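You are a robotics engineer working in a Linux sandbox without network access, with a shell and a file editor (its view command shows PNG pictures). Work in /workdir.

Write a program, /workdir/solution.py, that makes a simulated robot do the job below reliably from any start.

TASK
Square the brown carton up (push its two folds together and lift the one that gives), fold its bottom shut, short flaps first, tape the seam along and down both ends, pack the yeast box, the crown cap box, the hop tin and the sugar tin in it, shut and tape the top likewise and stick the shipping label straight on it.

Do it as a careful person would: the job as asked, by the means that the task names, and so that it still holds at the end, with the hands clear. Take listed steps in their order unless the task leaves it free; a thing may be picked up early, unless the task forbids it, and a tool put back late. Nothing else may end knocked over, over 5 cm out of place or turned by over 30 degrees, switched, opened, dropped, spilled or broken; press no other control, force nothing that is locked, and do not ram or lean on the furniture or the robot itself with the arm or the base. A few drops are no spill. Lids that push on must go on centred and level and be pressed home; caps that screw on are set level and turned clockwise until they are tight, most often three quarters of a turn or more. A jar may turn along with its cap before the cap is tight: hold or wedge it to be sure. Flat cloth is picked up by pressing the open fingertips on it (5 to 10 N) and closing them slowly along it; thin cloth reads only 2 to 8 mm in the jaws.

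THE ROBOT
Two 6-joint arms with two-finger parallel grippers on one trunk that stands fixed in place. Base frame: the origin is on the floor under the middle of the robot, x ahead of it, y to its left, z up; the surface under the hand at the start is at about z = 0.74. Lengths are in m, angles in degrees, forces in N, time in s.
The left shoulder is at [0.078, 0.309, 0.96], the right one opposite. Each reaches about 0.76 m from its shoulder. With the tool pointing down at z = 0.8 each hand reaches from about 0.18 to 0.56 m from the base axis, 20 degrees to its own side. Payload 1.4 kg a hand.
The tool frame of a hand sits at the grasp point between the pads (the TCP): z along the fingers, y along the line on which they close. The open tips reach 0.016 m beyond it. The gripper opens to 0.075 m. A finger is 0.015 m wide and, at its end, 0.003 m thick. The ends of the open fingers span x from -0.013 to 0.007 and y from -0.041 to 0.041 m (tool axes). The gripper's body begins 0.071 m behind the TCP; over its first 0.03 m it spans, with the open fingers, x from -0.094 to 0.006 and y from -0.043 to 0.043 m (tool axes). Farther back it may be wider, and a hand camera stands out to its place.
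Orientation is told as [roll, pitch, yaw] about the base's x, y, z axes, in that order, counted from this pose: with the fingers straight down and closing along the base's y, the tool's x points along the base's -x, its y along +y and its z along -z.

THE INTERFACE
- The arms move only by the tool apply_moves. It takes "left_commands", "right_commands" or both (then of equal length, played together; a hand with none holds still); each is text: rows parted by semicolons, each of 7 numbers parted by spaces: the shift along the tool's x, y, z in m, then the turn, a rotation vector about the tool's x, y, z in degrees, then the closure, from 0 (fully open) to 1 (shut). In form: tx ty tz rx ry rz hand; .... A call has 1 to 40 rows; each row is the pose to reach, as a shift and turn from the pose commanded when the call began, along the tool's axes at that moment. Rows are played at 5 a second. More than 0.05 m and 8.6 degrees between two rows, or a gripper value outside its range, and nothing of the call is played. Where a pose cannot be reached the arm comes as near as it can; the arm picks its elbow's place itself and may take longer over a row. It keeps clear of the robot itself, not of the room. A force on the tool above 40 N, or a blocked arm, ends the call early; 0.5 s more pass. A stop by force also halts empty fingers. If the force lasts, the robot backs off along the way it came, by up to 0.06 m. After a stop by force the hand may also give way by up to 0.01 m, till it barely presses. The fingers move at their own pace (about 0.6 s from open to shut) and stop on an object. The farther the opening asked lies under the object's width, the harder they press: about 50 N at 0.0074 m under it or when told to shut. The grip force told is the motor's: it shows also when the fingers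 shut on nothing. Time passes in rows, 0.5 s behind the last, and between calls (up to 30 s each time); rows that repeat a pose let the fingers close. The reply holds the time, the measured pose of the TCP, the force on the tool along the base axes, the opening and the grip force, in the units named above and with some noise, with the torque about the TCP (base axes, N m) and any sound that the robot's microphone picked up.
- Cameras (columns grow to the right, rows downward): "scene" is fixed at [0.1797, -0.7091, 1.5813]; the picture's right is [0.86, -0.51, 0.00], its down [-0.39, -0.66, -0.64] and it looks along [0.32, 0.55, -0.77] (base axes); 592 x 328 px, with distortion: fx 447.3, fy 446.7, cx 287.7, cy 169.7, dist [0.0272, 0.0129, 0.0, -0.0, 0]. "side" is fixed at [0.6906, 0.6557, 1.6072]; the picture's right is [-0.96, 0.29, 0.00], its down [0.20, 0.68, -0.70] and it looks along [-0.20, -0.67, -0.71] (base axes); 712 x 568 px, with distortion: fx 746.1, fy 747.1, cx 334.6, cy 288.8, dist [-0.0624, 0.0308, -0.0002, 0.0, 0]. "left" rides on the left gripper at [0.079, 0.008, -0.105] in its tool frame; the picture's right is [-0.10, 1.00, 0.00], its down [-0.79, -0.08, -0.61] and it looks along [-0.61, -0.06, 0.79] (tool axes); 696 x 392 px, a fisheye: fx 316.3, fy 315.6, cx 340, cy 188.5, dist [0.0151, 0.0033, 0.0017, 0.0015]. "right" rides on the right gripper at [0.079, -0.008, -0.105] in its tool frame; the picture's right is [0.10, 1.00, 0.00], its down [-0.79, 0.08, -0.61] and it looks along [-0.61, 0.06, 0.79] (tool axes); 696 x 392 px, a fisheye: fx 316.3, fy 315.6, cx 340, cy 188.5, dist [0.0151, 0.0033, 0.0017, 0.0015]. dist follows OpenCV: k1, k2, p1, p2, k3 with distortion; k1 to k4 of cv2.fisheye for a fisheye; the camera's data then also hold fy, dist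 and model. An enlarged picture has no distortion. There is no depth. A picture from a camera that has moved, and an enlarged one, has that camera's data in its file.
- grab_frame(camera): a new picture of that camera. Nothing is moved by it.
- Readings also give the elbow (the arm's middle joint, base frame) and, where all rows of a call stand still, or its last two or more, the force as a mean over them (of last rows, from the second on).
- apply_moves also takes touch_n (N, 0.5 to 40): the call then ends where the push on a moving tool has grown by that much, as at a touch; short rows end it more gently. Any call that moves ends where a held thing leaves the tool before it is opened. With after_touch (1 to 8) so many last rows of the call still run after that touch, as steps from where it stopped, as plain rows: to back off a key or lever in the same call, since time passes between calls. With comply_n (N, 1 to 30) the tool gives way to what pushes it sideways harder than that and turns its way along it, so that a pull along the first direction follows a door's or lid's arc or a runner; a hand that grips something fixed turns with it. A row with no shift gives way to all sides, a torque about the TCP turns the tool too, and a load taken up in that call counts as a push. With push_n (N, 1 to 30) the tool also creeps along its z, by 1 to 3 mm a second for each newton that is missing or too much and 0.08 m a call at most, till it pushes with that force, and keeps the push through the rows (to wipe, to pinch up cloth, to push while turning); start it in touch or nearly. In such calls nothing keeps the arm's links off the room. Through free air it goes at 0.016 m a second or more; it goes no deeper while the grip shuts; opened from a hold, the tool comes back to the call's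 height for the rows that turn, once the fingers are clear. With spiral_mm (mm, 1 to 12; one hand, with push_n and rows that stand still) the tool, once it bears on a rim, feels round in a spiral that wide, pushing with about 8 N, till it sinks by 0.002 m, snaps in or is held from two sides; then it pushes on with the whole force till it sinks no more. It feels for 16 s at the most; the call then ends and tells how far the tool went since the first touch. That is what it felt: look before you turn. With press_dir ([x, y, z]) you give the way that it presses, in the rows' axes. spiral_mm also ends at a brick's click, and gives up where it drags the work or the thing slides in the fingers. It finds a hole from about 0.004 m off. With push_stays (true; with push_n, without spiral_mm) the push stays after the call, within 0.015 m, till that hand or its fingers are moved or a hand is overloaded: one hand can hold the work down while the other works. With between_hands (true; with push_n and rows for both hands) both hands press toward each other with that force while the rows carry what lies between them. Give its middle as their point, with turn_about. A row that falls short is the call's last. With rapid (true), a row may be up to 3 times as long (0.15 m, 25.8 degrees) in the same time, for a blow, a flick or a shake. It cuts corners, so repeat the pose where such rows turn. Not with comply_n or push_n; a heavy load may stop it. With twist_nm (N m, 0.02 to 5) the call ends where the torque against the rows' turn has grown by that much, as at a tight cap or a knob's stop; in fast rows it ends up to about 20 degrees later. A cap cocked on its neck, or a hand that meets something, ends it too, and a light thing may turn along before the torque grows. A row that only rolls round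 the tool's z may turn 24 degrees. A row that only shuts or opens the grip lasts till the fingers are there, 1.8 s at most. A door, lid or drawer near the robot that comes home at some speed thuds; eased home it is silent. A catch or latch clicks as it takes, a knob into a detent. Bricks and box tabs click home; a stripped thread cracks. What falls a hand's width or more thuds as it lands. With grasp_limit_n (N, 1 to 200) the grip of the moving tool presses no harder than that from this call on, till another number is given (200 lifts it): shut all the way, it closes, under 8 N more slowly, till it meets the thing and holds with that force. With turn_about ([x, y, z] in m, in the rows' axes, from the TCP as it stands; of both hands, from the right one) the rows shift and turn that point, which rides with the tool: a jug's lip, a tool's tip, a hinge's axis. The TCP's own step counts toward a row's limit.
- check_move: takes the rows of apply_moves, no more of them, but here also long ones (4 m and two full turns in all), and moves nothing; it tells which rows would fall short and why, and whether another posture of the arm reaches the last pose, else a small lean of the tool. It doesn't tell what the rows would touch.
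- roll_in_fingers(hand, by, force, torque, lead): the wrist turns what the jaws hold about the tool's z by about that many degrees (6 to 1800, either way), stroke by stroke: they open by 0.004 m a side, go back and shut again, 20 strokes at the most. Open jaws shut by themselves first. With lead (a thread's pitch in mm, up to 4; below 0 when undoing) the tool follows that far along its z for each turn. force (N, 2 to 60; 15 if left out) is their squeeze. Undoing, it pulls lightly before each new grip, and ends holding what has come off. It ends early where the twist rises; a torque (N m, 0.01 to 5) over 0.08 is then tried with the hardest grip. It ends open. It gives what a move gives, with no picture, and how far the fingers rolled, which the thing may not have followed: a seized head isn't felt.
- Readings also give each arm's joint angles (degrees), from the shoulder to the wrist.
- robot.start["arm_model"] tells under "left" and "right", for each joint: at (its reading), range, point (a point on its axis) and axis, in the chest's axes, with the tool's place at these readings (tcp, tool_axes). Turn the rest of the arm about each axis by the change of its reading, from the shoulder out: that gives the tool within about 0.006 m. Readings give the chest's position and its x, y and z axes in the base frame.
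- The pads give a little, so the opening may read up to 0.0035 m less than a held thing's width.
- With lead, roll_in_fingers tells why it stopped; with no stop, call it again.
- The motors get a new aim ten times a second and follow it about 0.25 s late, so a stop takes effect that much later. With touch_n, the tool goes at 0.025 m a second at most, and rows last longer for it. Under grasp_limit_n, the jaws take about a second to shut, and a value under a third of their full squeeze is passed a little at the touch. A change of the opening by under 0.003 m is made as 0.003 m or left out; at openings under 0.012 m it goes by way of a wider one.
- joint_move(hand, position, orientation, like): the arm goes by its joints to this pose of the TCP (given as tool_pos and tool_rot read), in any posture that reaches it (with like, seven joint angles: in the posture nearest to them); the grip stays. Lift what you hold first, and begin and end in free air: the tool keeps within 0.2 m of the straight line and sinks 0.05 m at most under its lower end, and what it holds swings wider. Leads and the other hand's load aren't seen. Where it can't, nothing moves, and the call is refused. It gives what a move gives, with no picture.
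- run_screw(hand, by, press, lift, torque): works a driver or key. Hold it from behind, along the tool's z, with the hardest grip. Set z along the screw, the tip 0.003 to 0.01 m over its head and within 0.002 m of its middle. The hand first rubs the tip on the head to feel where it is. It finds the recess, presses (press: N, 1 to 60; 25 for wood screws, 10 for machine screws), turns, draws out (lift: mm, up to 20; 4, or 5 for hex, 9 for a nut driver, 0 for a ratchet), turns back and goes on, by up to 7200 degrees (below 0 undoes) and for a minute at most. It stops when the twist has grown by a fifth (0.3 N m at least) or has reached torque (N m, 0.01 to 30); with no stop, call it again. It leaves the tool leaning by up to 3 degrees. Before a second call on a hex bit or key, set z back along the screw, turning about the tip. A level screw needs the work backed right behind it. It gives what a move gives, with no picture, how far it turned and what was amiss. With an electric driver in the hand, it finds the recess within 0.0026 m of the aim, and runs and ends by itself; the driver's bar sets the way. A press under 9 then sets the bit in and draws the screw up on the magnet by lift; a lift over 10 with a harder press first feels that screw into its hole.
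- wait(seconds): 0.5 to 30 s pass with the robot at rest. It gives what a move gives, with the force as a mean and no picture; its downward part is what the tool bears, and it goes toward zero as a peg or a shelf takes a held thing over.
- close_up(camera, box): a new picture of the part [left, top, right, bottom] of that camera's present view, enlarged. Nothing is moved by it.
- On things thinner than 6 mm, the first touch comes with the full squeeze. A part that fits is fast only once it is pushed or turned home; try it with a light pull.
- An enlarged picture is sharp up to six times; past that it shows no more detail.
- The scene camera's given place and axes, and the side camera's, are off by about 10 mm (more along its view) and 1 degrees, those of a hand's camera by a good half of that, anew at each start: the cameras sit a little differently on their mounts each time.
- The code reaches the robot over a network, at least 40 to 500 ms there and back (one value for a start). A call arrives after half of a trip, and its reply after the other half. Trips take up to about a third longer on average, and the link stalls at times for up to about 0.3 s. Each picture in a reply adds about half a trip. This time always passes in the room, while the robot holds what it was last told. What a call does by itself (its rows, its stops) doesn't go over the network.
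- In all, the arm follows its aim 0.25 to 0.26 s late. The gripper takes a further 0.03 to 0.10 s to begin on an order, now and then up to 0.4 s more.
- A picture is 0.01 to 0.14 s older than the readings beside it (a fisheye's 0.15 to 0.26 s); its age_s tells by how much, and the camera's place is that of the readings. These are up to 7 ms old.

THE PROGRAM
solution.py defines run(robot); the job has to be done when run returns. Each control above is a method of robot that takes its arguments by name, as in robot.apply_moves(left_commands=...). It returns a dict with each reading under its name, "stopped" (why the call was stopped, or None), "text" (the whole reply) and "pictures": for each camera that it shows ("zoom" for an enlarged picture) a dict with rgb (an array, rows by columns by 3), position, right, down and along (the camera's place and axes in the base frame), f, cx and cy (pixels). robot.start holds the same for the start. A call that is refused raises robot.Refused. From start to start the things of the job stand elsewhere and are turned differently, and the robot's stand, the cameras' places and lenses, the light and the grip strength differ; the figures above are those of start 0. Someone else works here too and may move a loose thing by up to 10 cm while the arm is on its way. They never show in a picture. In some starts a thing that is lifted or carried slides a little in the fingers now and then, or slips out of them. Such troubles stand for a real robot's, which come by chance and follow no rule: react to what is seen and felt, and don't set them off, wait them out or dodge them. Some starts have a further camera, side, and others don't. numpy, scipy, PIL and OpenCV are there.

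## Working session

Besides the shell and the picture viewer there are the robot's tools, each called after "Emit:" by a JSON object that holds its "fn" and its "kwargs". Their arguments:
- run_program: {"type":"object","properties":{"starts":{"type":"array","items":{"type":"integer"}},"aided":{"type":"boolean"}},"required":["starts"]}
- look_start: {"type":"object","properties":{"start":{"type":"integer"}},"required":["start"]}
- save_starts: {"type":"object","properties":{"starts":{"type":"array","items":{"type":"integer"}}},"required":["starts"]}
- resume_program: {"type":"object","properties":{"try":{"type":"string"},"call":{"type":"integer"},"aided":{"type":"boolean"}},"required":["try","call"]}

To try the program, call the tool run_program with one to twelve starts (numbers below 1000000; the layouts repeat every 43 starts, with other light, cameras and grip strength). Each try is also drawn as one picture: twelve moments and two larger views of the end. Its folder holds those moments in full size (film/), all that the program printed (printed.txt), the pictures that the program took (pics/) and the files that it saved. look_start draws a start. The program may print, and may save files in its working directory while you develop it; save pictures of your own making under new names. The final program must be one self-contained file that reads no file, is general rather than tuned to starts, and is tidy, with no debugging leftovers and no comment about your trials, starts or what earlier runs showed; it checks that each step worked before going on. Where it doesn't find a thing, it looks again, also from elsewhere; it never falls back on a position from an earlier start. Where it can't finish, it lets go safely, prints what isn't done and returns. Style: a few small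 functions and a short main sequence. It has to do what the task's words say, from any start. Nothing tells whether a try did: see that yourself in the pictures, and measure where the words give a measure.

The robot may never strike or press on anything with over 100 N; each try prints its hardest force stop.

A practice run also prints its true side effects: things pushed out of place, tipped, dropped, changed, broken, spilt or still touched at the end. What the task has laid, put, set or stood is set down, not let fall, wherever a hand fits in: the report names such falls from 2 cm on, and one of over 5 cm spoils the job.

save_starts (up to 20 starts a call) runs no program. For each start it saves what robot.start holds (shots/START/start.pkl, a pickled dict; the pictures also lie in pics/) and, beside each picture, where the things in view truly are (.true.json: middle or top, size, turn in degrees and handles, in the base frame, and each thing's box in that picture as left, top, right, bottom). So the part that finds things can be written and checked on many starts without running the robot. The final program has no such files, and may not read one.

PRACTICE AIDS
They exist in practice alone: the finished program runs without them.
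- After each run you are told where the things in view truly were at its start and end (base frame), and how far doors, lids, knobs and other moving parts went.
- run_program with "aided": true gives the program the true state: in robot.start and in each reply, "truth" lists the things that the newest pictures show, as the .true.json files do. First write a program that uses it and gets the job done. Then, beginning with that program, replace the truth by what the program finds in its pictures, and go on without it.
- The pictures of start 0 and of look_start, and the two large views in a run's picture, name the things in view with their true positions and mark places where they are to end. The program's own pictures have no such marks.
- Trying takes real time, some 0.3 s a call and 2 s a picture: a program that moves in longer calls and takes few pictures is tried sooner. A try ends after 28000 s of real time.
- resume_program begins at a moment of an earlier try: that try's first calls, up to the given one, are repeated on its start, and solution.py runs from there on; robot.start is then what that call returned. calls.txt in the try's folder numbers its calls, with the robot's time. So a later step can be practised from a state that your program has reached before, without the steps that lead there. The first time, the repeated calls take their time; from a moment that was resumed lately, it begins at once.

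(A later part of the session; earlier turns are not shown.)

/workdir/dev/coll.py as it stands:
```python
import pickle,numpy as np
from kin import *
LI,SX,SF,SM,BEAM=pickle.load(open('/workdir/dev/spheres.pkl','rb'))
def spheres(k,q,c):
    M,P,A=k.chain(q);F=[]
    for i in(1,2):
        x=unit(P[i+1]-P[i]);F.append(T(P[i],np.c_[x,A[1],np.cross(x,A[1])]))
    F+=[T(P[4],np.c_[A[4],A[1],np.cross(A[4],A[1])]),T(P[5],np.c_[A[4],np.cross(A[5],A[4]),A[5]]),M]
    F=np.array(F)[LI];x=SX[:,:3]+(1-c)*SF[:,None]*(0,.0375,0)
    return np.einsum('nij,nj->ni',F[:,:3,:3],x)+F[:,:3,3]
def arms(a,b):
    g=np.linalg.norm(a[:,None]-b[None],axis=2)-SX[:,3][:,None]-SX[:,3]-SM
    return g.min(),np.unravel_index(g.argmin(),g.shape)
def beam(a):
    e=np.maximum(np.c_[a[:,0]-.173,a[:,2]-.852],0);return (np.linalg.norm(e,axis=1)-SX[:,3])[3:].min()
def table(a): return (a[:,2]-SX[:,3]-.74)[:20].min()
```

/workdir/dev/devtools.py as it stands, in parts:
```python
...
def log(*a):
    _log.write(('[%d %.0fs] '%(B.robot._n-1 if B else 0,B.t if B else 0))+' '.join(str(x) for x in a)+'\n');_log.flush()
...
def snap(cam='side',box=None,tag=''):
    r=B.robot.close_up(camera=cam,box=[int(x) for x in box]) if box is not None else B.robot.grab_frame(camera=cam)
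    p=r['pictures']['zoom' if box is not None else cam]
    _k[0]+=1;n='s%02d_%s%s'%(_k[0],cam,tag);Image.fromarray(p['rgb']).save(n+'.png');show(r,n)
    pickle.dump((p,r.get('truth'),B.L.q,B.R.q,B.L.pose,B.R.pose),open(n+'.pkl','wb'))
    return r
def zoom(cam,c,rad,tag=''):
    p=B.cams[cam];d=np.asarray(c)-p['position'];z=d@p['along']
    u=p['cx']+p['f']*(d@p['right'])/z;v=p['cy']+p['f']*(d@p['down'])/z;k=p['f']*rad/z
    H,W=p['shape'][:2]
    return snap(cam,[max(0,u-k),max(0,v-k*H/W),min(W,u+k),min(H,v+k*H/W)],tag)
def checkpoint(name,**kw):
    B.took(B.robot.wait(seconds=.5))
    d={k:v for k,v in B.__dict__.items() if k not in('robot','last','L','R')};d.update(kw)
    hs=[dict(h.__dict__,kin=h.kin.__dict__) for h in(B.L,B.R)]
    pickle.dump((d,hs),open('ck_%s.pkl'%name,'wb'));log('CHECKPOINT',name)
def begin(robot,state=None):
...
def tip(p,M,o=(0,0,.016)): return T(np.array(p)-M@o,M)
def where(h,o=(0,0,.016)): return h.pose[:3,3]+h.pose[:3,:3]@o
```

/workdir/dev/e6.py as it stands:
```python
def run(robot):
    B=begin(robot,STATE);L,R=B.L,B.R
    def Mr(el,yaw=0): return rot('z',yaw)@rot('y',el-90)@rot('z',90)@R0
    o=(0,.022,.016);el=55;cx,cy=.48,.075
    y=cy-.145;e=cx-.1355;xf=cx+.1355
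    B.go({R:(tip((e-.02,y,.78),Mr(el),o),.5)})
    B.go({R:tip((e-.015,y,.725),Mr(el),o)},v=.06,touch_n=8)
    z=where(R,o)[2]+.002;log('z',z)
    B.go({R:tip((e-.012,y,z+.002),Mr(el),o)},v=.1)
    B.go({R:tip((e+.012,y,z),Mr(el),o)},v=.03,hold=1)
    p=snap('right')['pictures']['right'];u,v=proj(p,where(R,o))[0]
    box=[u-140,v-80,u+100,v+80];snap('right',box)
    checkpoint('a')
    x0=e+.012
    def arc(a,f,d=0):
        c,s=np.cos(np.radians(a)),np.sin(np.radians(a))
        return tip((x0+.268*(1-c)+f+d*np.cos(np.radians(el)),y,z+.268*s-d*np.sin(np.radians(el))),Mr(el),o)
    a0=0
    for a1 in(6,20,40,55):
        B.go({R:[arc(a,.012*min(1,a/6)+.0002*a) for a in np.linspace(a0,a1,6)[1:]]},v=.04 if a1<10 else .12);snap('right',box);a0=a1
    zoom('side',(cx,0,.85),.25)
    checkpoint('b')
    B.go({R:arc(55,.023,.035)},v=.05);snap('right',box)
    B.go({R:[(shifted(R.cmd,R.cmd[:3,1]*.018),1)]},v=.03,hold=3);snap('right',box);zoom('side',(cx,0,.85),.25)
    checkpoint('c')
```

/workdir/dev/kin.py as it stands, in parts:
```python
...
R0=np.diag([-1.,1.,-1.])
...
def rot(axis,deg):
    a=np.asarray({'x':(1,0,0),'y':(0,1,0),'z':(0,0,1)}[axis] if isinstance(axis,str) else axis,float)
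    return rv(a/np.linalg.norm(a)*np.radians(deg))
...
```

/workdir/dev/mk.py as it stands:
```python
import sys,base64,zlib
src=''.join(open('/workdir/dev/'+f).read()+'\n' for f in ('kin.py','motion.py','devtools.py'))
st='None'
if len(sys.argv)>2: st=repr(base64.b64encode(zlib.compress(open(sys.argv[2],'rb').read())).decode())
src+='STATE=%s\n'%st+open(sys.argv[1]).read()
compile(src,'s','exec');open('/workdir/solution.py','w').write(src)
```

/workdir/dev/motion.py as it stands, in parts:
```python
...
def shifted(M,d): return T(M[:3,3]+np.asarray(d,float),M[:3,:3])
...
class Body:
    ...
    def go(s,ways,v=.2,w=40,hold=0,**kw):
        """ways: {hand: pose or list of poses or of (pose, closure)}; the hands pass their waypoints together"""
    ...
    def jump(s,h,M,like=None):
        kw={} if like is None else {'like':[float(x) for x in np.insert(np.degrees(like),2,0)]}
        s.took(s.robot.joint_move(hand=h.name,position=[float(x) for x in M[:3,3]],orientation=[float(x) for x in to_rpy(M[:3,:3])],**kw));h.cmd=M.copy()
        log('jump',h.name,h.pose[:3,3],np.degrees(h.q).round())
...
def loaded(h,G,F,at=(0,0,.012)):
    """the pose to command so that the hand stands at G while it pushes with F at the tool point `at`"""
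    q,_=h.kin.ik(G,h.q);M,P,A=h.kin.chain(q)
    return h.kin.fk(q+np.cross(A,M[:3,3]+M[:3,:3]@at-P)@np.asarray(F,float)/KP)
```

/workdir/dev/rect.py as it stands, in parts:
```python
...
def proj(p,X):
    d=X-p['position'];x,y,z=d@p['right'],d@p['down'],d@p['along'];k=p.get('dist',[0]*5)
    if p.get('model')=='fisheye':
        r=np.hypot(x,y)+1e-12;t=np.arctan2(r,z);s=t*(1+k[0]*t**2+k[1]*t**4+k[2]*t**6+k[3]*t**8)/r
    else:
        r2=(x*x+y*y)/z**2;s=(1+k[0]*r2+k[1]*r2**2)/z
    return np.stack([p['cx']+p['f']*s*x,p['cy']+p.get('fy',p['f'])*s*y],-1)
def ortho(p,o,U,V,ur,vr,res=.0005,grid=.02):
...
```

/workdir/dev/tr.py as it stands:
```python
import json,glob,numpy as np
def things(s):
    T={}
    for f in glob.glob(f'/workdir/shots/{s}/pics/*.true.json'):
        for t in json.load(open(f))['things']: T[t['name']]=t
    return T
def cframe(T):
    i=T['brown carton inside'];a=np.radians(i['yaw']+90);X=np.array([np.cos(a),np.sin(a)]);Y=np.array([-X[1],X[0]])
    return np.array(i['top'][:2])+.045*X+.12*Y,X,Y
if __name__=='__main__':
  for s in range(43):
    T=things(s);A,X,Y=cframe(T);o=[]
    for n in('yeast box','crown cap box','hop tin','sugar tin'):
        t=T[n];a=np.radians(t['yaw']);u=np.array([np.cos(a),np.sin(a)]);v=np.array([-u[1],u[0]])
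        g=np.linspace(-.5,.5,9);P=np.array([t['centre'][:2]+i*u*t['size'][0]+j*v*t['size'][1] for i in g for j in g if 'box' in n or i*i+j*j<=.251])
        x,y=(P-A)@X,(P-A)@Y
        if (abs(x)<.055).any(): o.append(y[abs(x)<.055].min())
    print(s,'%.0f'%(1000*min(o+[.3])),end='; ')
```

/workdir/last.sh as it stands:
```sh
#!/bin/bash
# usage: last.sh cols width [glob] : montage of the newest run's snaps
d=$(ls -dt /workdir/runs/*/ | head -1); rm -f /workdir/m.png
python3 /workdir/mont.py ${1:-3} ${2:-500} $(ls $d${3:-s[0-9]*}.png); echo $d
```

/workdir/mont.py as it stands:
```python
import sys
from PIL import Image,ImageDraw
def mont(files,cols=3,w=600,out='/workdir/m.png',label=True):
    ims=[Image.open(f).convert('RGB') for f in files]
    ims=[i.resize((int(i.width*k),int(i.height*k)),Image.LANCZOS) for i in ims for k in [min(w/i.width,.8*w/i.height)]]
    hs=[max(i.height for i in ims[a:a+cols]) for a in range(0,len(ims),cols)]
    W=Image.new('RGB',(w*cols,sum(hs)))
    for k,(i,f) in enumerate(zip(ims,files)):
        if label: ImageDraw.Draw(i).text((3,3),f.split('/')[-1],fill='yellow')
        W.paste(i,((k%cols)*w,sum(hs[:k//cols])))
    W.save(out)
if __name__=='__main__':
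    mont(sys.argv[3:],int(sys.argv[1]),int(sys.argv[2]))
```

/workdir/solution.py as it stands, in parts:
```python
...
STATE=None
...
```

```bash
cd /workdir/dev; cat rect.py lay.py
```

```text
import cv2,pickle,numpy as np
def proj(p,X):
    d=X-p['position'];x,y,z=d@p['right'],d@p['down'],d@p['along'];k=p.get('dist',[0]*5)
    if p.get('model')=='fisheye':
        r=np.hypot(x,y)+1e-12;t=np.arctan2(r,z);s=t*(1+k[0]*t**2+k[1]*t**4+k[2]*t**6+k[3]*t**8)/r
    else:
        r2=(x*x+y*y)/z**2;s=(1+k[0]*r2+k[1]*r2**2)/z
    return np.stack([p['cx']+p['f']*s*x,p['cy']+p.get('fy',p['f'])*s*y],-1)
def ortho(p,o,U,V,ur,vr,res=.0005,grid=.02):
    u=np.arange(*ur,res);v=np.arange(vr[1],vr[0],-res)
    X=np.array(o)+u[None,:,None]*np.array(U)+v[:,None,None]*np.array(V)
    m=proj(p,X).astype(np.float32);im=cv2.remap(p['rgb'],m[...,0],m[...,1],cv2.INTER_CUBIC)[...,::-1].copy()
    if grid:
        for a in np.arange(np.ceil(ur[0]/grid),ur[1]/grid):
            for b in np.arange(np.ceil(vr[0]/grid),vr[1]/grid):
                c=(int((a*grid-ur[0])/res),int((vr[1]-b*grid)/res));cv2.circle(im,c,3 if a%5==0 and b%5==0 else 1,(0,255,0),-1)
    return im
import cv2,numpy as np
from tr import *
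W,H=200,150;S=150
im=np.full((6*H,8*W,3),255,np.uint8)
for s in range(43):
    T=things(s);ox,oy=(s%8)*W,(s//8)*H
    def px(p): return np.int32(np.c_[ox+W/2-S*np.atleast_2d(p)[:,1],oy+H-5-S*np.atleast_2d(p)[:,0]].round())
    def rect(t,col,sz=None):
        a=np.radians(t['yaw']);u=np.array([np.cos(a),np.sin(a)]);v=np.array([-u[1],u[0]]);sz=sz or t['size']
        cv2.fillPoly(im,[px([t['centre'][:2]+i*u*sz[0]/2+j*v*sz[1]/2 for i,j in((1,1),(1,-1),(-1,-1),(-1,1))])],col)
    cv2.rectangle(im,(ox,oy),(ox+W,oy+H),(0,0,0))
    A,X,Y=cframe(T)
    cv2.fillPoly(im,[px([A+.135*X,A-.135*X,A-.135*X-.41*Y,A+.135*X-.41*Y])],(110,160,200))
    for n,c in(('yeast box',(255,0,0)),('crown cap box',(0,0,255)),('hop tin',(0,160,0)),('sugar tin',(0,210,230)),('shipping label',(90,90,90))):
        if n in T: rect(T[n],c)
    for n in T:
        if 'gun' in n: rect(T[n],(0,120,255))
        elif not any(k in n for k in('carton','box','tin','label')): print(s,n,T[n].get('centre'))
    for y in(.3,-.3): cv2.circle(im,tuple(px([.06,y])[0].tolist()),3,(0,0,0),-1)
    for x in(.2,.4,.6): cv2.line(im,tuple(px([x,.02])[0].tolist()),tuple(px([x,-.02])[0].tolist()),(0,0,0))
    cv2.putText(im,str(s),(ox+3,oy+14),0,.5,(0,0,0))
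cv2.imwrite('/workdir/m.png',im)
```

```bash
cd /workdir/dev; cat > lay2.py <<'E'
import cv2,pickle,numpy as np,sys
from rect import *
ims=[]
for s in range(43):
    st=pickle.load(open(f'/workdir/shots/{s}/start.pkl','rb'))
    p=st['pictures'].get('side',st['pictures']['scene'])
    im=ortho(p,(0,0,.74),(0,-1,0),(1,0,0),(-.55,.65),(.15,.9),res=.0048,grid=0)
    for x in(.2,.4,.6,.8):
        for y in(-.4,-.2,0,.2,.4): cv2.circle(im,(int((.55-y)/.0048),int((.9-x)/.0048)),1,(0,255,0),-1)
    cv2.putText(im,str(s),(3,14),0,.5,(255,255,255),2);ims.append(im)
ims+=[ims[0]*0]*5
cv2.imwrite('/workdir/m.png',np.vstack([np.hstack(ims[i:i+6]) for i in range(0,48,6)]))
E
python3 lay2.py
```

```text
(no output)
```

View /workdir/m.png

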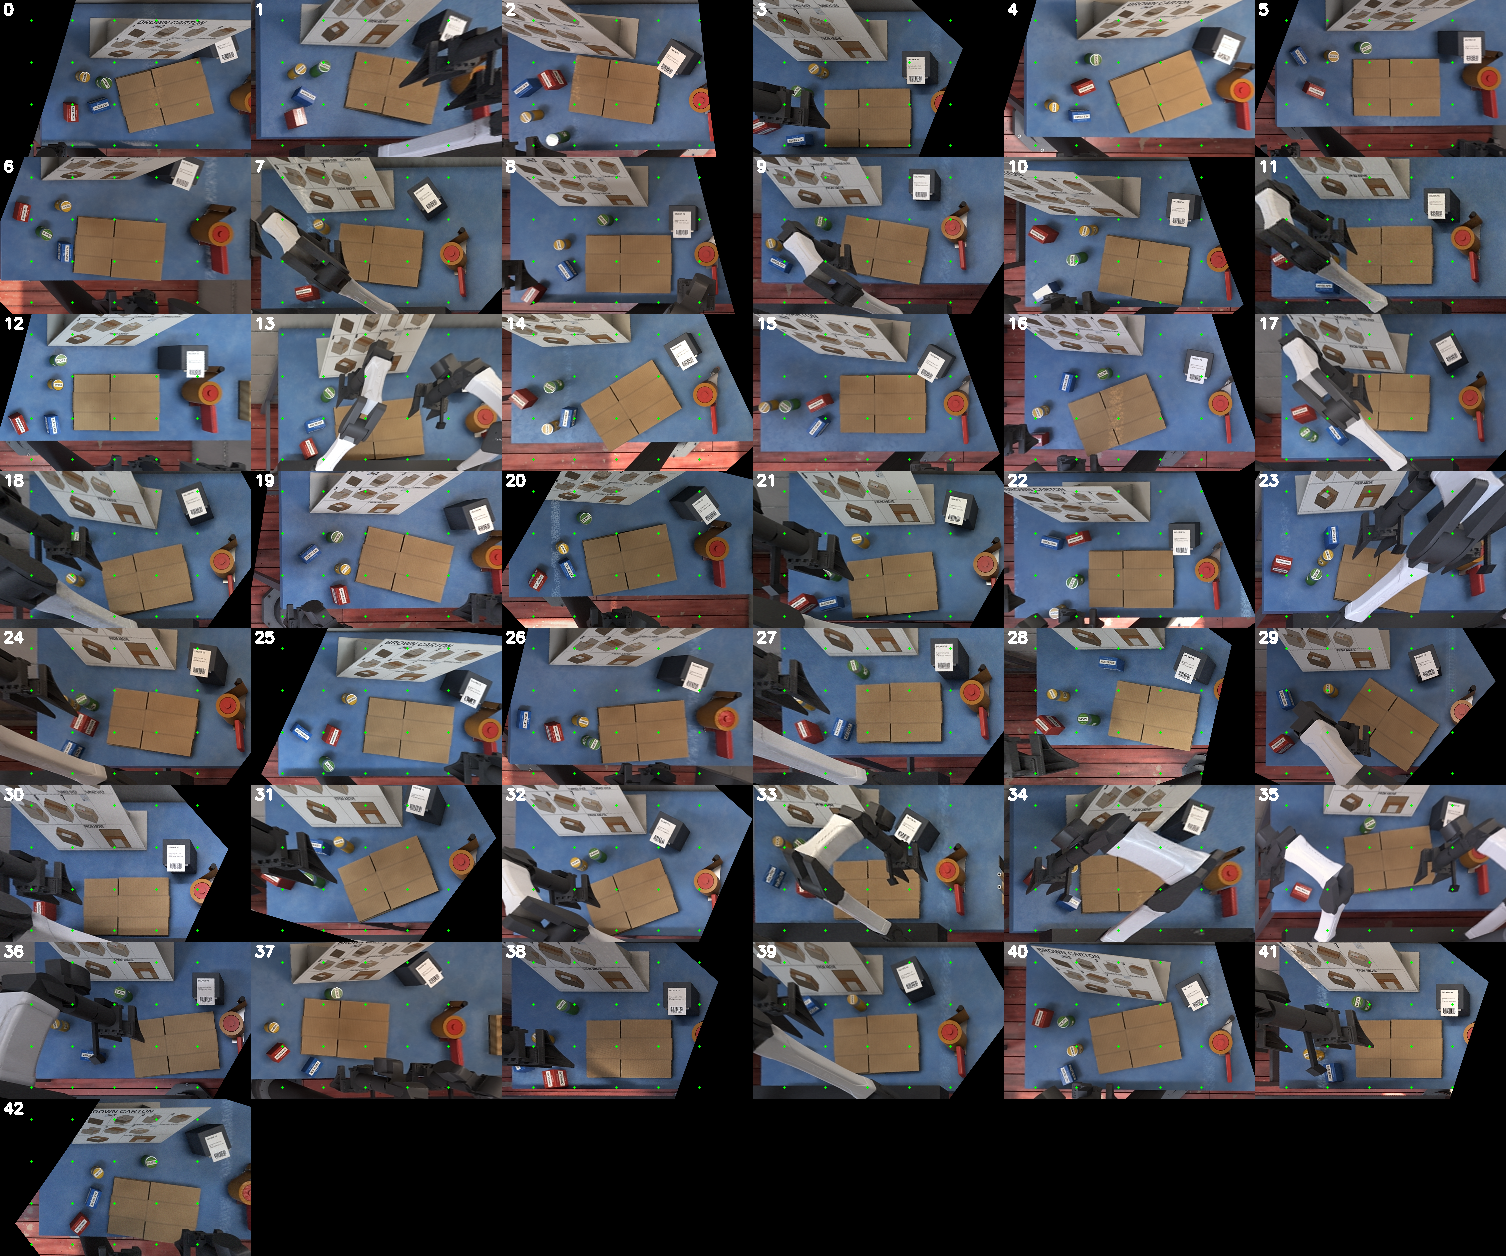

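```bash
cd /workdir/dev; cat > e6.py <<'E'
def run(robot):
    B=begin(robot,STATE);L,R=B.L,B.R
    def Mr(el,yaw=0): return rot('z',yaw)@rot('y',el-90)@rot('z',90)@R0
    o=(0,.020,.016);el=38;cx,cy=.48,.075
    y=cy-.145;e=cx-.1355;xf=cx+.1355
    ML=rot('y',-5)@rot('x',-25)@rot('z',-90)@R0;pl=np.array((cx-.02,cy+.03,0))
    B.go({R:(tip((e-.02,y,.78),Mr(el),o),.5),L:(tip(pl+(0,0,.79),ML),1)})
    B.go({L:tip(pl+(0,0,.735),ML)},v=.06,touch_n=8)
    B.go({L:loaded(L,L.pose,(0,0,-15))},v=.1)
    B.go({R:tip((e-.012,y,.725),Mr(el),o)},v=.06,touch_n=8)
    z=where(R,o)[2];log('z',z)
    B.go({R:tip((e+.018,y,z+.001),Mr(el),o)},v=.04,hold=1)
    p=snap('right')['pictures']['right'];u,v=proj(p,where(R,o))[0]
    box=[u-140,v-80,u+100,v+80];snap('right',box)
    checkpoint('a')
    for dx,dz in((.02,.006),(.025,.011),(.05,.007)):
        B.go({R:tip((e+dx,y,z+dz),Mr(el),o)},v=.03,hold=1);log('tip',where(R,o)-(e,y,z));snap('right',box)
    zoom('side',(cx,0,.8),.2)
    checkpoint('b')
E
python3 mk.py e6.py; python3 dry.py 12
```

```text
call 4 NEAR {'right beam': (-0.008, 3), 'right table': (0.011, 5)}
call 5 NEAR {'right beam': (0.002, 1), 'right table': (0.011, 1)}
dry ok: 16 calls, 15 s
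```

```bash
cd /workdir/dev; sed -i 's/el=38/el=42/' e6.py; python3 mk.py e6.py; python3 dry.py 12
```

```text
call 4 NEAR {'right beam': (0.001, 4)}
call 5 NEAR {'right beam': (0.01, 1)}
dry ok: 16 calls, 15 s
```

Emit:
{"fn": "run_program", "kwargs": {"starts": [12], "aided": true}}

```text
start 12: the program ran to its end; ended at 23 s after 16 calls; force stops 0; side effects: kit carton back bottom is still touched; picture: runs/025_start12/film.png
truly, at the start (base frame, m): brown carton middle [0.48, 0.075, 0.742], turned -90.0 degrees; yeast box middle [0.378, 0.305, 0.755], turned -171.0 degrees; brown carton inside top [0.435, 0.075, 0.828], turned -90.0 degrees; crown cap box middle [0.385, 0.469, 0.76], turned -155.0 degrees; hop tin middle [0.682, 0.282, 0.76], turned -85.0 degrees; sugar tin middle [0.568, 0.294, 0.759], turned 86.0 degrees; shipping label middle [0.665, -0.28, 0.815], turned -90.0 degrees; brown carton back bottom flap middle [0.386, -0.095, 0.752], turned to 0.0 degrees (shut 90.0, open 0.0); brown carton right bottom flap middle [0.39, -0.13, 0.745], turned to -0.0 degrees (shut 90.0, open 0.0); brown carton front bottom flap middle [0.386, 0.075, 0.742], turned to 0.0 degrees (shut 90.0, open 0.0); brown carton left bottom flap middle [0.39, 0.11, 0.749], turned to 0.0 degrees (shut 90.0, open 0.0); brown carton back wall middle [0.48, -0.095, 0.752], turned to 178.0 degrees (shut 90.0, open 0.0); brown carton left wall middle [0.48, 0.11, 0.749], turned to 2.0 degrees (shut 90.0, open 0.0); brown carton right wall middle [0.48, -0.13, 0.745], turned to 2.0 degrees (shut 90.0, open 0.0); brown carton back top flap middle [0.574, -0.095, 0.752], turned to 0.0 degrees (shut 90.0, open 0.0); brown carton left top flap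 middle [0.57, 0.11, 0.749], turned to 0.0 degrees (shut 90.0, open 0.0)
truly, at the end (base frame, m): brown carton middle [0.512, 0.083, 0.742], turned -83.0 degrees; yeast box middle [0.378, 0.305, 0.755], turned -171.0 degrees; brown carton inside top [0.467, 0.078, 0.829], turned -83.0 degrees; crown cap box middle [0.385, 0.469, 0.76], turned -155.0 degrees; hop tin middle [0.682, 0.282, 0.76], turned -85.0 degrees; sugar tin middle [0.568, 0.294, 0.759], turned 86.0 degrees; shipping label middle [0.665, -0.28, 0.815], turned -90.0 degrees; brown carton left bottom flap middle [0.418, 0.107, 0.749], turned to 0.0 degrees (shut 90.0, open 0.0); brown carton back bottom flap middle [0.439, -0.097, 0.752], turned to -1.0 degrees (shut 90.0, open 0.0); brown carton left wall middle [0.507, 0.118, 0.749], turned to 2.0 degrees (shut 90.0, open 0.0); brown carton front bottom flap middle [0.418, 0.072, 0.742], turned to 0.0 degrees (shut 90.0, open 0.0); brown carton right bottom flap middle [0.447, -0.131, 0.745], turned to -0.1 degrees (shut 90.0, open 0.0); brown carton back wall middle [0.532, -0.085, 0.752], turned to 178.0 degrees (shut 90.0, open 0.0); brown carton left top flap middle [0.597, 0.129, 0.749], turned to 0.0 degrees (shut 90.0, open 0.0); brown carton front top flap middle [0.605, 0.095, 0.742], turned to 0.3 degrees (shut 90.0, open 0.0); brown carton right wall middle [0.537, -0.12, 0.745], turned to 2.0 degrees (shut 90.0, open 0.0)
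truly, parts that move: brown carton back bottom flap turns from 90 (shut) to 0 (open) degrees: 0 at the start, -1 to 0 on the way, -1 at the end; brown carton right bottom flap turns from 90 (shut) to 0 (open) degrees: -0 at the start, -0.1 to -0 on the way, -0.1 at the end; brown carton front bottom flap turns from 90 (shut) to 0 (open) degrees: 0 at the start, 0 to 0.1 on the way, 0 at the end; brown carton left bottom flap turns from 90 (shut) to 0 (open) degrees: 0 at the start, 0 to 0 on the way, 0 at the end; brown carton back wall turns from 90 (shut) to 0 (open) degrees: 178 at the start, 178 to 178 on the way, 178 at the end; brown carton left wall turns from 90 (shut) to 0 (open) degrees: 2 at the start, 2 to 2 on the way, 2 at the end; brown carton right wall turns from 90 (shut) to 0 (open) degrees: 2 at the start, 2 to 2 on the way, 2 at the end; brown carton back top flap turns from 90 (shut) to 0 (open) degrees: 0 at the start, 0 to 0 on the way, 0 at the end
```

```bash
cd /workdir; d=$(./last.sh 3 400); cut -c1-200 $d/log.txt
```

```text
[1 3s] play 13  r [ 0.326 -0.068  0.806] err [0. 1. 0.] 0.5deg F [1.5 0.2 3.5] gap 0.0381 q [ 63  27 134  -8 131 -38] l [0.459 0.114 0.806] err [0. 2. 1.] 0.6deg F [-7.1  1.8  1.4] gap 0.0 q [ 22  37 
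[2 6s] play 5 {'touch_n': 8} l [0.459 0.112 0.767] err [ 0. -1. -1.] 0.4deg F [ 3.  -0.4 -0.5] gap 0.0 q [ 22  42  99  25  69 -66] stopped in row 5 (left hand): the force on the tool changed by as muc
[3 8s] play 4  l [0.457 0.113 0.764] err [ 42. -23.  40.] 10.4deg F [-3.3  0.3 13.9] gap 0.0 q [ 22  42  99  25  70 -66]
[4 11s] play 5 {'touch_n': 8} r [ 0.33  -0.07   0.768] err [-2.  0. -1.] 0.2deg F [-0.7  0.3  0.2] gap 0.0381 q [ 62  36 134 -17 131 -38] stopped in row 5 (right hand): the force on the tool changed b
[4 11s] z 0.7421310527324936
[5 13s] play 6  r [ 0.363 -0.07   0.768] err [-2.  0. -1.] 0.4deg F [-2.1 -1.8  2.1] gap 0.0381 q [ 57  37 130 -19 128 -44]
[6 13s]    s01_right brown carton [0.491, 0.077, 0.742] y-86.0 t0; bw 178.0; lw 2.0; rw 2.0
[7 13s]    s02_right brown carton [0.491, 0.077, 0.742] y-86.0 t0; bw 178.0; lw 2.0; rw 2.0
[8 15s] CHECKPOINT a
[9 16s] play 2  r [ 0.364 -0.07   0.77 ] err [-3.  0. -4.] 0.5deg F [ 1.7  2.2 -5. ] gap 0.0381 q [ 57  37 130 -18 128 -44]
[9 16s] tip [0.018 0.    0.003]
[10 16s]    s03_right brown carton [0.492, 0.077, 0.742] y-86.0 t0; bw 178.0; lw 2.0; rw 2.0
[11 18s] play 3  r [ 0.367 -0.071  0.773] err [-4. -2. -7.] 0.8deg F [ 0.1 -0.2 -1.4] gap 0.0381 q [ 56  36 130 -17 128 -45]
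[11 18s] tip [ 0.021 -0.001  0.005]
[12 18s]    s04_right brown carton [0.492, 0.077, 0.742] y-86.0 t0; bw 178.0; lw 2.0; rw 2.0
[13 20s] play 6  r [ 0.394 -0.07   0.773] err [-2. -1. -2.] 0.6deg F [-0.2 -0.5  1.1] gap 0.0381 q [ 52  38 127 -18 126 -48]
[13 20s] tip [ 0.048 -0.     0.005]
[14 20s]    s05_right brown carton [0.512, 0.083, 0.742] y-83.0 t0; bw 178.0; lw 2.0; rw 2.0
[15 20s]    s06_side brown carton [0.512, 0.083, 0.742] y-83.0 t0; bw 178.0; lw 2.0; rw 2.0
[16 23s] CHECKPOINT b
```

View /workdir/m.png

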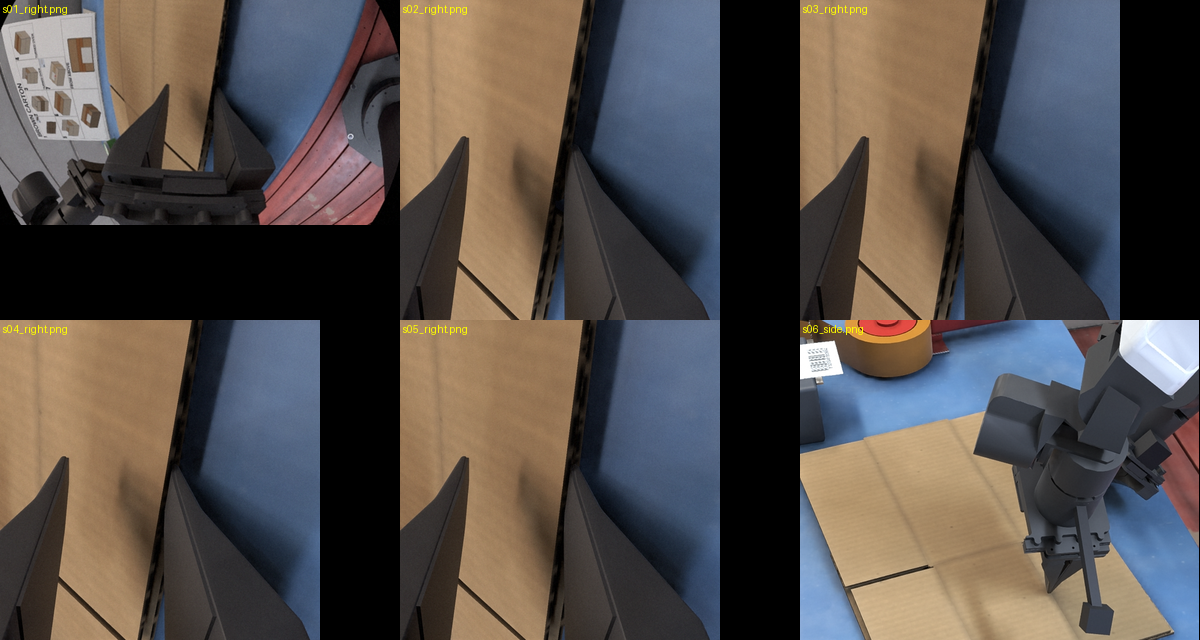

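```bash
cd /workdir/runs/025_start12; python3 - <<'E'
import pickle,glob,numpy as np
np.set_printoptions(precision=4,suppress=True)
for f in sorted(glob.glob('s0*.pkl')):
    p,t,ql,qr,L,R=pickle.load(open(f,'rb'));print(f,L[:3,3],np.degrees(ql).round(1))
E
sed -n 3,4p log.txt | cut -c1-500; cut -c1-260 calls.txt | head -8; cut -c1-250 ../023_start12/log.txt | head -24; python3 ../../mont.py 4 380 film/*
```

```text
s01_right.pkl [0.4624 0.11   0.7675] [ 22.4  41.4  99.1  24.   68.9 -66. ]
s02_right.pkl [0.4624 0.11   0.7675] [ 22.4  41.4  99.1  24.   68.9 -66. ]
s03_right.pkl [0.4622 0.1101 0.7674] [ 22.4  41.4  99.1  24.   68.9 -66. ]
s04_right.pkl [0.4622 0.1101 0.7674] [ 22.4  41.4  99.1  24.   68.9 -66. ]
s05_right.pkl [0.4621 0.1102 0.7673] [ 22.4  41.4  99.2  24.1  68.9 -66. ]
s06_side.pkl [0.4621 0.1102 0.7673] [ 22.4  41.4  99.2  24.1  68.9 -66. ]
[3 8s] play 4  l [0.457 0.113 0.764] err [ 42. -23.  40.] 10.4deg F [-3.3  0.3 13.9] gap 0.0 q [ 22  42  99  25  70 -66]
[4 11s] play 5 {'touch_n': 8} r [ 0.33  -0.07   0.768] err [-2.  0. -1.] 0.2deg F [-0.7  0.3  0.2] gap 0.0381 q [ 62  36 134 -17 131 -38] stopped in row 5 (right hand): the force on the tool changed by as much as was asked; the commanded pose now lies on the row's line, as far along as the tool got
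1 3.3 s apply_moves
2 6.3 s apply_moves
3 7.9 s apply_moves
4 10.6 s apply_moves
5 12.6 s apply_moves
6 12.8 s grab_frame
7 13.2 s close_up
8 14.8 s wait
[1 3s] play 13  r [ 0.337 -0.075  0.816] err [1. 0. 2.] 0.8deg F [1.2 1.3 1.4] gap 0.0381 q [ 48  13 141  -9  97 -50] l [0.5   0.022 0.818] err [1. 2. 2.] 0.7deg F [ 3.  -2.6  0.5] gap 0.0 q [ 33  52  66  45  80 -56]
[2 5s] play 6  r [ 0.339 -0.075  0.77 ] err [0. 0. 0.] 0.0deg F [-2.   0.5  1.5] gap 0.0381 q [ 48  24 142 -21  97 -50] l [0.5   0.02  0.773] err [0. 0. 0.] 0.0deg F [ 1.3 -0.2 -0.7] gap 0.0 q [ 33  56  69  38  80 -56] stopped in row 6 (right hand): 
[2 5s] z 0.746888215970145
[3 7s] play 4  r [ 0.344 -0.077  0.77 ] err [ 0. -2. -1.] 0.3deg F [-1.8 -1.   0.9] gap 0.0381 q [ 46  24 142 -20  96 -51] l [0.497 0.022 0.768] err [ 34. -22.  44.] 9.1deg F [ 2.7 -0.3 12.4] gap 0.0 q [ 33  57  69  38  80 -56]
[4 9s] play 8  r [ 0.358 -0.079  0.771] err [-20.  -8. -15.] 5.1deg F [-5.1 -1.7  1. ] gap 0.0384 q [ 44  25 140 -19  95 -52]
[5 10s] CHECKPOINT c
[6 10s]    s01_right brown carton [0.482, 0.075, 0.742] y-89.0 t0; bw 178.0; lw 2.0; rw 2.0
[7 10s]    s02_right brown carton [0.482, 0.075, 0.742] y-89.0 t0; bw 178.0; lw 2.0; rw 2.0
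[7 10s] x0 0.34643869809995137
[8 13s] play 3  r [ 0.358 -0.078  0.775] err [-21. -11. -22.] 5.9deg F [-2.3 -0.4 -2.2] gap 0.0384 q [ 44  24 139 -18  95 -52]
[9 13s]    s03_right bbf -2.1; brown carton [0.482, 0.075, 0.742] y-89.0 t0; bw 178.0; lw 2.0; rbf 2.2; rw 2.0
[10 14s] play 2  r [ 0.359 -0.079  0.782] err [-21. -11. -22.] 5.5deg F [-2.2  0.8 -3.3] gap 0.0384 q [ 44  22 139 -16  95 -52]
[11 14s]    s04_right bbf -6.7; brown carton [0.482, 0.075, 0.742] y-89.0 t0; bw 178.0; lw 2.0; rw 2.0
[12 16s] play 3  r [ 0.361 -0.079  0.793] err [-22.  -9. -25.] 6.0deg F [-1.8 -0.4 -5.4] gap 0.0384 q [ 44  20 138 -12  94 -53]
[13 16s]    s05_right bbf -11.6; brown carton [0.482, 0.075, 0.742] y-88.0 t1; bw 178.0; lw 2.0; rw 2.0
[14 19s] play 5  r [ 0.366 -0.084  0.809] err [-28. -11. -30.] 7.3deg F [-2.5  0.  -5.8] gap 0.0384 q [ 42  17 134  -4  93 -54]
[15 19s]    s06_right bbf -14.3; brown carton [0.484, 0.073, 0.745] y-87.0 t3; btf -2.7; bw 178.0; ftf 3.2; ltf -2.7; lw 2.0
[16 21s] play 5  r [ 0.408 -0.077  0.842] err [ -4.  -1. -10.] 1.2deg F [ 1.2  1.7 -2.2] gap 0.0381 q [ 39  17 127   0  92 -57]
[17 21s]    s07_right brown carton [0.485, 0.072, 0.742] y-86.0 t0; bw 178.0; lw 2.0; rw 2.0
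[18 23s] CHECKPOINT d
[19 25s] play 4  r [ 0.349 -0.076  0.86 ] err [ 1.  1. -2.] 0.7deg F [ 3.6  3.1 -1.8] gap 0.0381 q [ 46   6 136   2  96 -51]
[20 25s]    s08_side brown carton [0.485, 0.072, 0.742] y-86.0 t0; bw 178.0; lw 2.0
```

```bash
cd /workdir/dev; cat > e6.py <<'E'
def run(robot):
    B=begin(robot,STATE);L,R=B.L,B.R
    def Mr(el,yaw=0): return rot('z',yaw)@rot('y',el-90)@rot('z',90)@R0
    o=(0,.020,.016);el=42;cx,cy=.48,.075
    y=cy-.145;e=cx-.1355;xf=cx+.1355
    ML=rot('y',-5)@rot('x',-25)@rot('z',-90)@R0;pl=np.array((cx-.02,cy+.03,0))
    B.go({R:(tip((e-.02,y,.78),Mr(el),o),.5),L:(tip(pl+(0,0,.79),ML),1)})
    B.go({L:tip(pl+(0,0,.735),ML)},v=.06,touch_n=8);G=L.pose.copy()
    B.go({L:loaded(L,L.pose,(0,0,-15))},v=.1)
    B.go({R:tip((e-.012,y,.725),Mr(el),o)},v=.06,touch_n=8);log(B.last['text'].split('truth')[0][:900])
    z=where(R,o)[2];log('z',z,'L',L.pose[:3,3])
    B.go({L:shifted(L.cmd,(0,0,.07))},v=.1,hold=2)
    B.jump(L,shifted(G,(0,0,.05)))
    B.go({L:[G,loaded(L,G,(0,0,-15))]},v=.1)
    B.go({R:tip((e+.018,y,z+.001),Mr(el),o)},v=.04,hold=1)
    p=snap('right')['pictures']['right'];u,v=proj(p,where(R,o))[0]
    box=[u-140,v-80,u+100,v+80];snap('right',box)
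    checkpoint('a')
    for dx,dz in((.02,.006),(.025,.011),(.05,.007)):
        B.go({R:tip((e+dx,y,z+dz),Mr(el),o)},v=.03,hold=1);log('tip',where(R,o)-(e,y,z));snap('right',box)
    checkpoint('b')
E
python3 mk.py e6.py; python3 dry.py 12
```

```text
call 4 NEAR {'right beam': (0.001, 4)}
call 8 NEAR {'right beam': (0.01, 1)}
dry ok: 18 calls, 21 s
```

Emit:
{"fn": "run_program", "kwargs": {"starts": [12], "aided": true}}

```text
start 12: the program ran to its end; ended at 28 s after 18 calls; force stops 0; side effects: kit carton left is still touched; kit carton back bottom is still touched; kit carton right bottom is still touched; picture: runs/026_start12/film.png
truly, at the start (base frame, m): brown carton middle [0.48, 0.075, 0.742], turned -90.0 degrees; yeast box middle [0.378, 0.305, 0.755], turned -171.0 degrees; brown carton inside top [0.435, 0.075, 0.828], turned -90.0 degrees; crown cap box middle [0.385, 0.469, 0.76], turned -155.0 degrees; hop tin middle [0.682, 0.282, 0.76], turned -85.0 degrees; sugar tin middle [0.568, 0.294, 0.759], turned 86.0 degrees; shipping label middle [0.665, -0.28, 0.815], turned -90.0 degrees; brown carton back bottom flap middle [0.386, -0.095, 0.752], turned to 0.0 degrees (shut 90.0, open 0.0); brown carton right bottom flap middle [0.39, -0.13, 0.745], turned to -0.0 degrees (shut 90.0, open 0.0); brown carton front bottom flap middle [0.386, 0.075, 0.742], turned to 0.0 degrees (shut 90.0, open 0.0); brown carton left bottom flap middle [0.39, 0.11, 0.749], turned to 0.0 degrees (shut 90.0, open 0.0); brown carton back wall middle [0.48, -0.095, 0.752], turned to 178.0 degrees (shut 90.0, open 0.0); brown carton left wall middle [0.48, 0.11, 0.749], turned to 2.0 degrees (shut 90.0, open 0.0); brown carton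 right wall middle [0.48, -0.13, 0.745], turned to 2.0 degrees (shut 90.0, open 0.0); brown carton back top flap middle [0.574, -0.095, 0.752], turned to 0.0 degrees (shut 90.0, open 0.0); brown carton left top flap middle [0.57, 0.11, 0.749], turned to 0.0 degrees (shut 90.0, open 0.0)
truly, at the end (base frame, m): brown carton middle [0.498, 0.082, 0.742], turned -81.0 degrees; yeast box middle [0.378, 0.305, 0.755], turned -171.0 degrees; brown carton inside top [0.454, 0.075, 0.828], turned -81.0 degrees; crown cap box middle [0.385, 0.469, 0.76], turned -155.0 degrees; hop tin middle [0.682, 0.282, 0.76], turned -85.0 degrees; sugar tin middle [0.568, 0.294, 0.759], turned 86.0 degrees; shipping label middle [0.665, -0.28, 0.815], turned -90.0 degrees; brown carton left wall middle [0.492, 0.116, 0.749], turned to 2.0 degrees (shut 90.0, open 0.0); brown carton back bottom flap middle [0.432, -0.101, 0.752], turned to -1.2 degrees (shut 90.0, open 0.0); brown carton left bottom flap middle [0.404, 0.102, 0.748], turned to 0.0 degrees (shut 90.0, open 0.0); brown carton right bottom flap middle [0.441, -0.135, 0.745], turned to -0.1 degrees (shut 90.0, open 0.0); brown carton front bottom flap middle [0.405, 0.067, 0.742], turned to 0.1 degrees (shut 90.0, open 0.0); brown carton left top flap middle [0.581, 0.13, 0.749], turned to 0.0 degrees (shut 90.0, open 0.0); brown carton front top flap middle [0.591, 0.096, 0.742], turned to 0.0 degrees (shut 90.0, open 0.0); brown carton back wall middle [0.524, -0.086, 0.752], turned to 178.0 degrees (shut 90.0, open 0.0); brown carton right wall middle [0.53, -0.121, 0.745], turned to 2.0 degrees (shut 90.0, open 0.0)
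truly, parts that move: brown carton back bottom flap turns from 90 (shut) to 0 (open) degrees: 0 at the start, -1.2 to 0 on the way, -1.2 at the end; brown carton right bottom flap turns from 90 (shut) to 0 (open) degrees: -0 at the start, -0.1 to -0 on the way, -0.1 at the end; brown carton front bottom flap turns from 90 (shut) to 0 (open) degrees: 0 at the start, 0 to 0.1 on the way, 0.1 at the end; brown carton left bottom flap turns from 90 (shut) to 0 (open) degrees: 0 at the start, 0 to 0 on the way, 0 at the end; brown carton back wall turns from 90 (shut) to 0 (open) degrees: 178 at the start, 178 to 178 on the way, 178 at the end; brown carton left wall turns from 90 (shut) to 0 (open) degrees: 2 at the start, 2 to 2 on the way, 2 at the end; brown carton right wall turns from 90 (shut) to 0 (open) degrees: 2 at the start, 2 to 2 on the way, 2 at the end; brown carton back top flap turns from 90 (shut) to 0 (open) degrees: 0 at the start, 0 to 0 on the way, 0 at the end
```

```bash
cd /workdir; d=$(./last.sh 4 330 's0[2-9]*'); tail -n +4 $d/log.txt | cut -c1-200
```

```text
[4 10s] play 5 {'touch_n': 8} r [ 0.331 -0.071  0.768] err [-1. -1. -1.] 0.4deg F [-0.8  0.   0.1] gap 0.0381 q [ 62  36 134 -18 131 -39] stopped in row 5 (right hand): the force on the tool changed b
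[4 10s] time_s: 10.4
left_tool_pos: [0.4636, 0.1106, 0.7678]
left_tool_rot: [6.9, -25.0, -92.7]
left_contact_force: [-0.6, 0.7, -0.5]
left_ft_torque: [-0.08, -0.07, 0.01]
left_finger_gap: 0.0
left_grip_force: 38.2
left_joint angles: [22.4, 41.3, 0.0, 99.3, 23.6, 69.2, -65.9]
left_elbow: [0.24, 0.2259, 1.1581]
right_tool_pos: [0.3314, -0.0707, 0.7681]
right_tool_rot: [-48.3, 0.0, 89.8]
right_contact_force: [-0.8, 0.0, 0.1]
right_ft_torque: [-0.03, -0.02, -0.02]
right_finger_gap: 0.0381
right_grip_force: 0.0
right_joint angles: [61.7, 35.7, 0.0, 134.1, -17.5, 131.3, -38.7]
right_elbow: [0.142, -0.1469, 1.1749]
right joints allow a turn about the tool's z of: [160.0, -20.0]
chest position: [0.0, -0.0, 0.96]
chest axes: [[1.0, 0.0, 0.0], [0.0, 1.0, 0.0], [0.0, 0.0, 1.0]]
stopped in row 5 (right hand): the force on the tool changed by as much as was asked; the commanded pose now lies on the row's lin
[4 10s] z 0.7425235506798225 L [0.464 0.111 0.768]
[5 12s] play 6  l [0.446 0.12  0.829] err [ 31. -17.  35.] 10.0deg F [ 1.3 -0.8 -2.5] gap 0.0 q [ 22  32  99  36  69 -66]
[6 13s] jump left [0.458 0.113 0.818] [ 22.  35.  96.  34.  69. -66.]
[7 16s] play 7  l [0.455 0.115 0.764] err [ 39. -21.  40.] 9.6deg F [-1.  -0.1 15.7] gap 0.0 q [ 22  42  99  26  70 -66]
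[8 18s] play 6  r [ 0.359 -0.072  0.768] err [-6. -3. -1.] 0.7deg F [-3.8 -1.1  1.8] gap 0.0381 q [ 57  37 131 -18 128 -44]
[9 18s]    s01_right brown carton [0.487, 0.077, 0.742] y-87.0 t0; bw 178.0; lw 2.0; rw 2.0
[10 18s]    s02_right brown carton [0.487, 0.077, 0.742] y-87.0 t0; bw 178.0; lw 2.0; rw 2.0
[11 20s] CHECKPOINT a
[12 21s] play 2  r [ 0.359 -0.073  0.768] err [-7. -3. -6.] 1.1deg F [-2.5 -1.1 -0.5] gap 0.0381 q [ 57  37 131 -18 128 -44]
[12 21s] tip [ 0.013 -0.003  0.   ]
[13 21s]    s03_right brown carton [0.488, 0.077, 0.742] y-87.0 t0; bw 178.0; lw 2.0; rw 2.0
[14 23s] play 3  r [ 0.362 -0.073  0.769] err [-10.  -4. -11.] 2.3deg F [-3.1  0.  -2.1] gap 0.0381 q [ 56  36 130 -16 127 -45]
[14 23s] tip [ 0.015 -0.004  0.001]
[15 23s]    s04_right brown carton [0.488, 0.077, 0.742] y-86.0 t0; bw 178.0; lw 2.0; rw 2.0
[16 26s] play 6  r [ 0.388 -0.078  0.772] err [-9. -8. -3.] 2.4deg F [-5.2 -2.4  3.3] gap 0.0381 q [ 53  38 128 -17 126 -49]
[16 26s] tip [ 0.041 -0.009  0.004]
[17 26s]    s05_right bbf -1.2; brown carton [0.498, 0.082, 0.742] y-81.0 t0; bw 178.0; lw 2.0; rw 2.0
[18 28s] CHECKPOINT b
```

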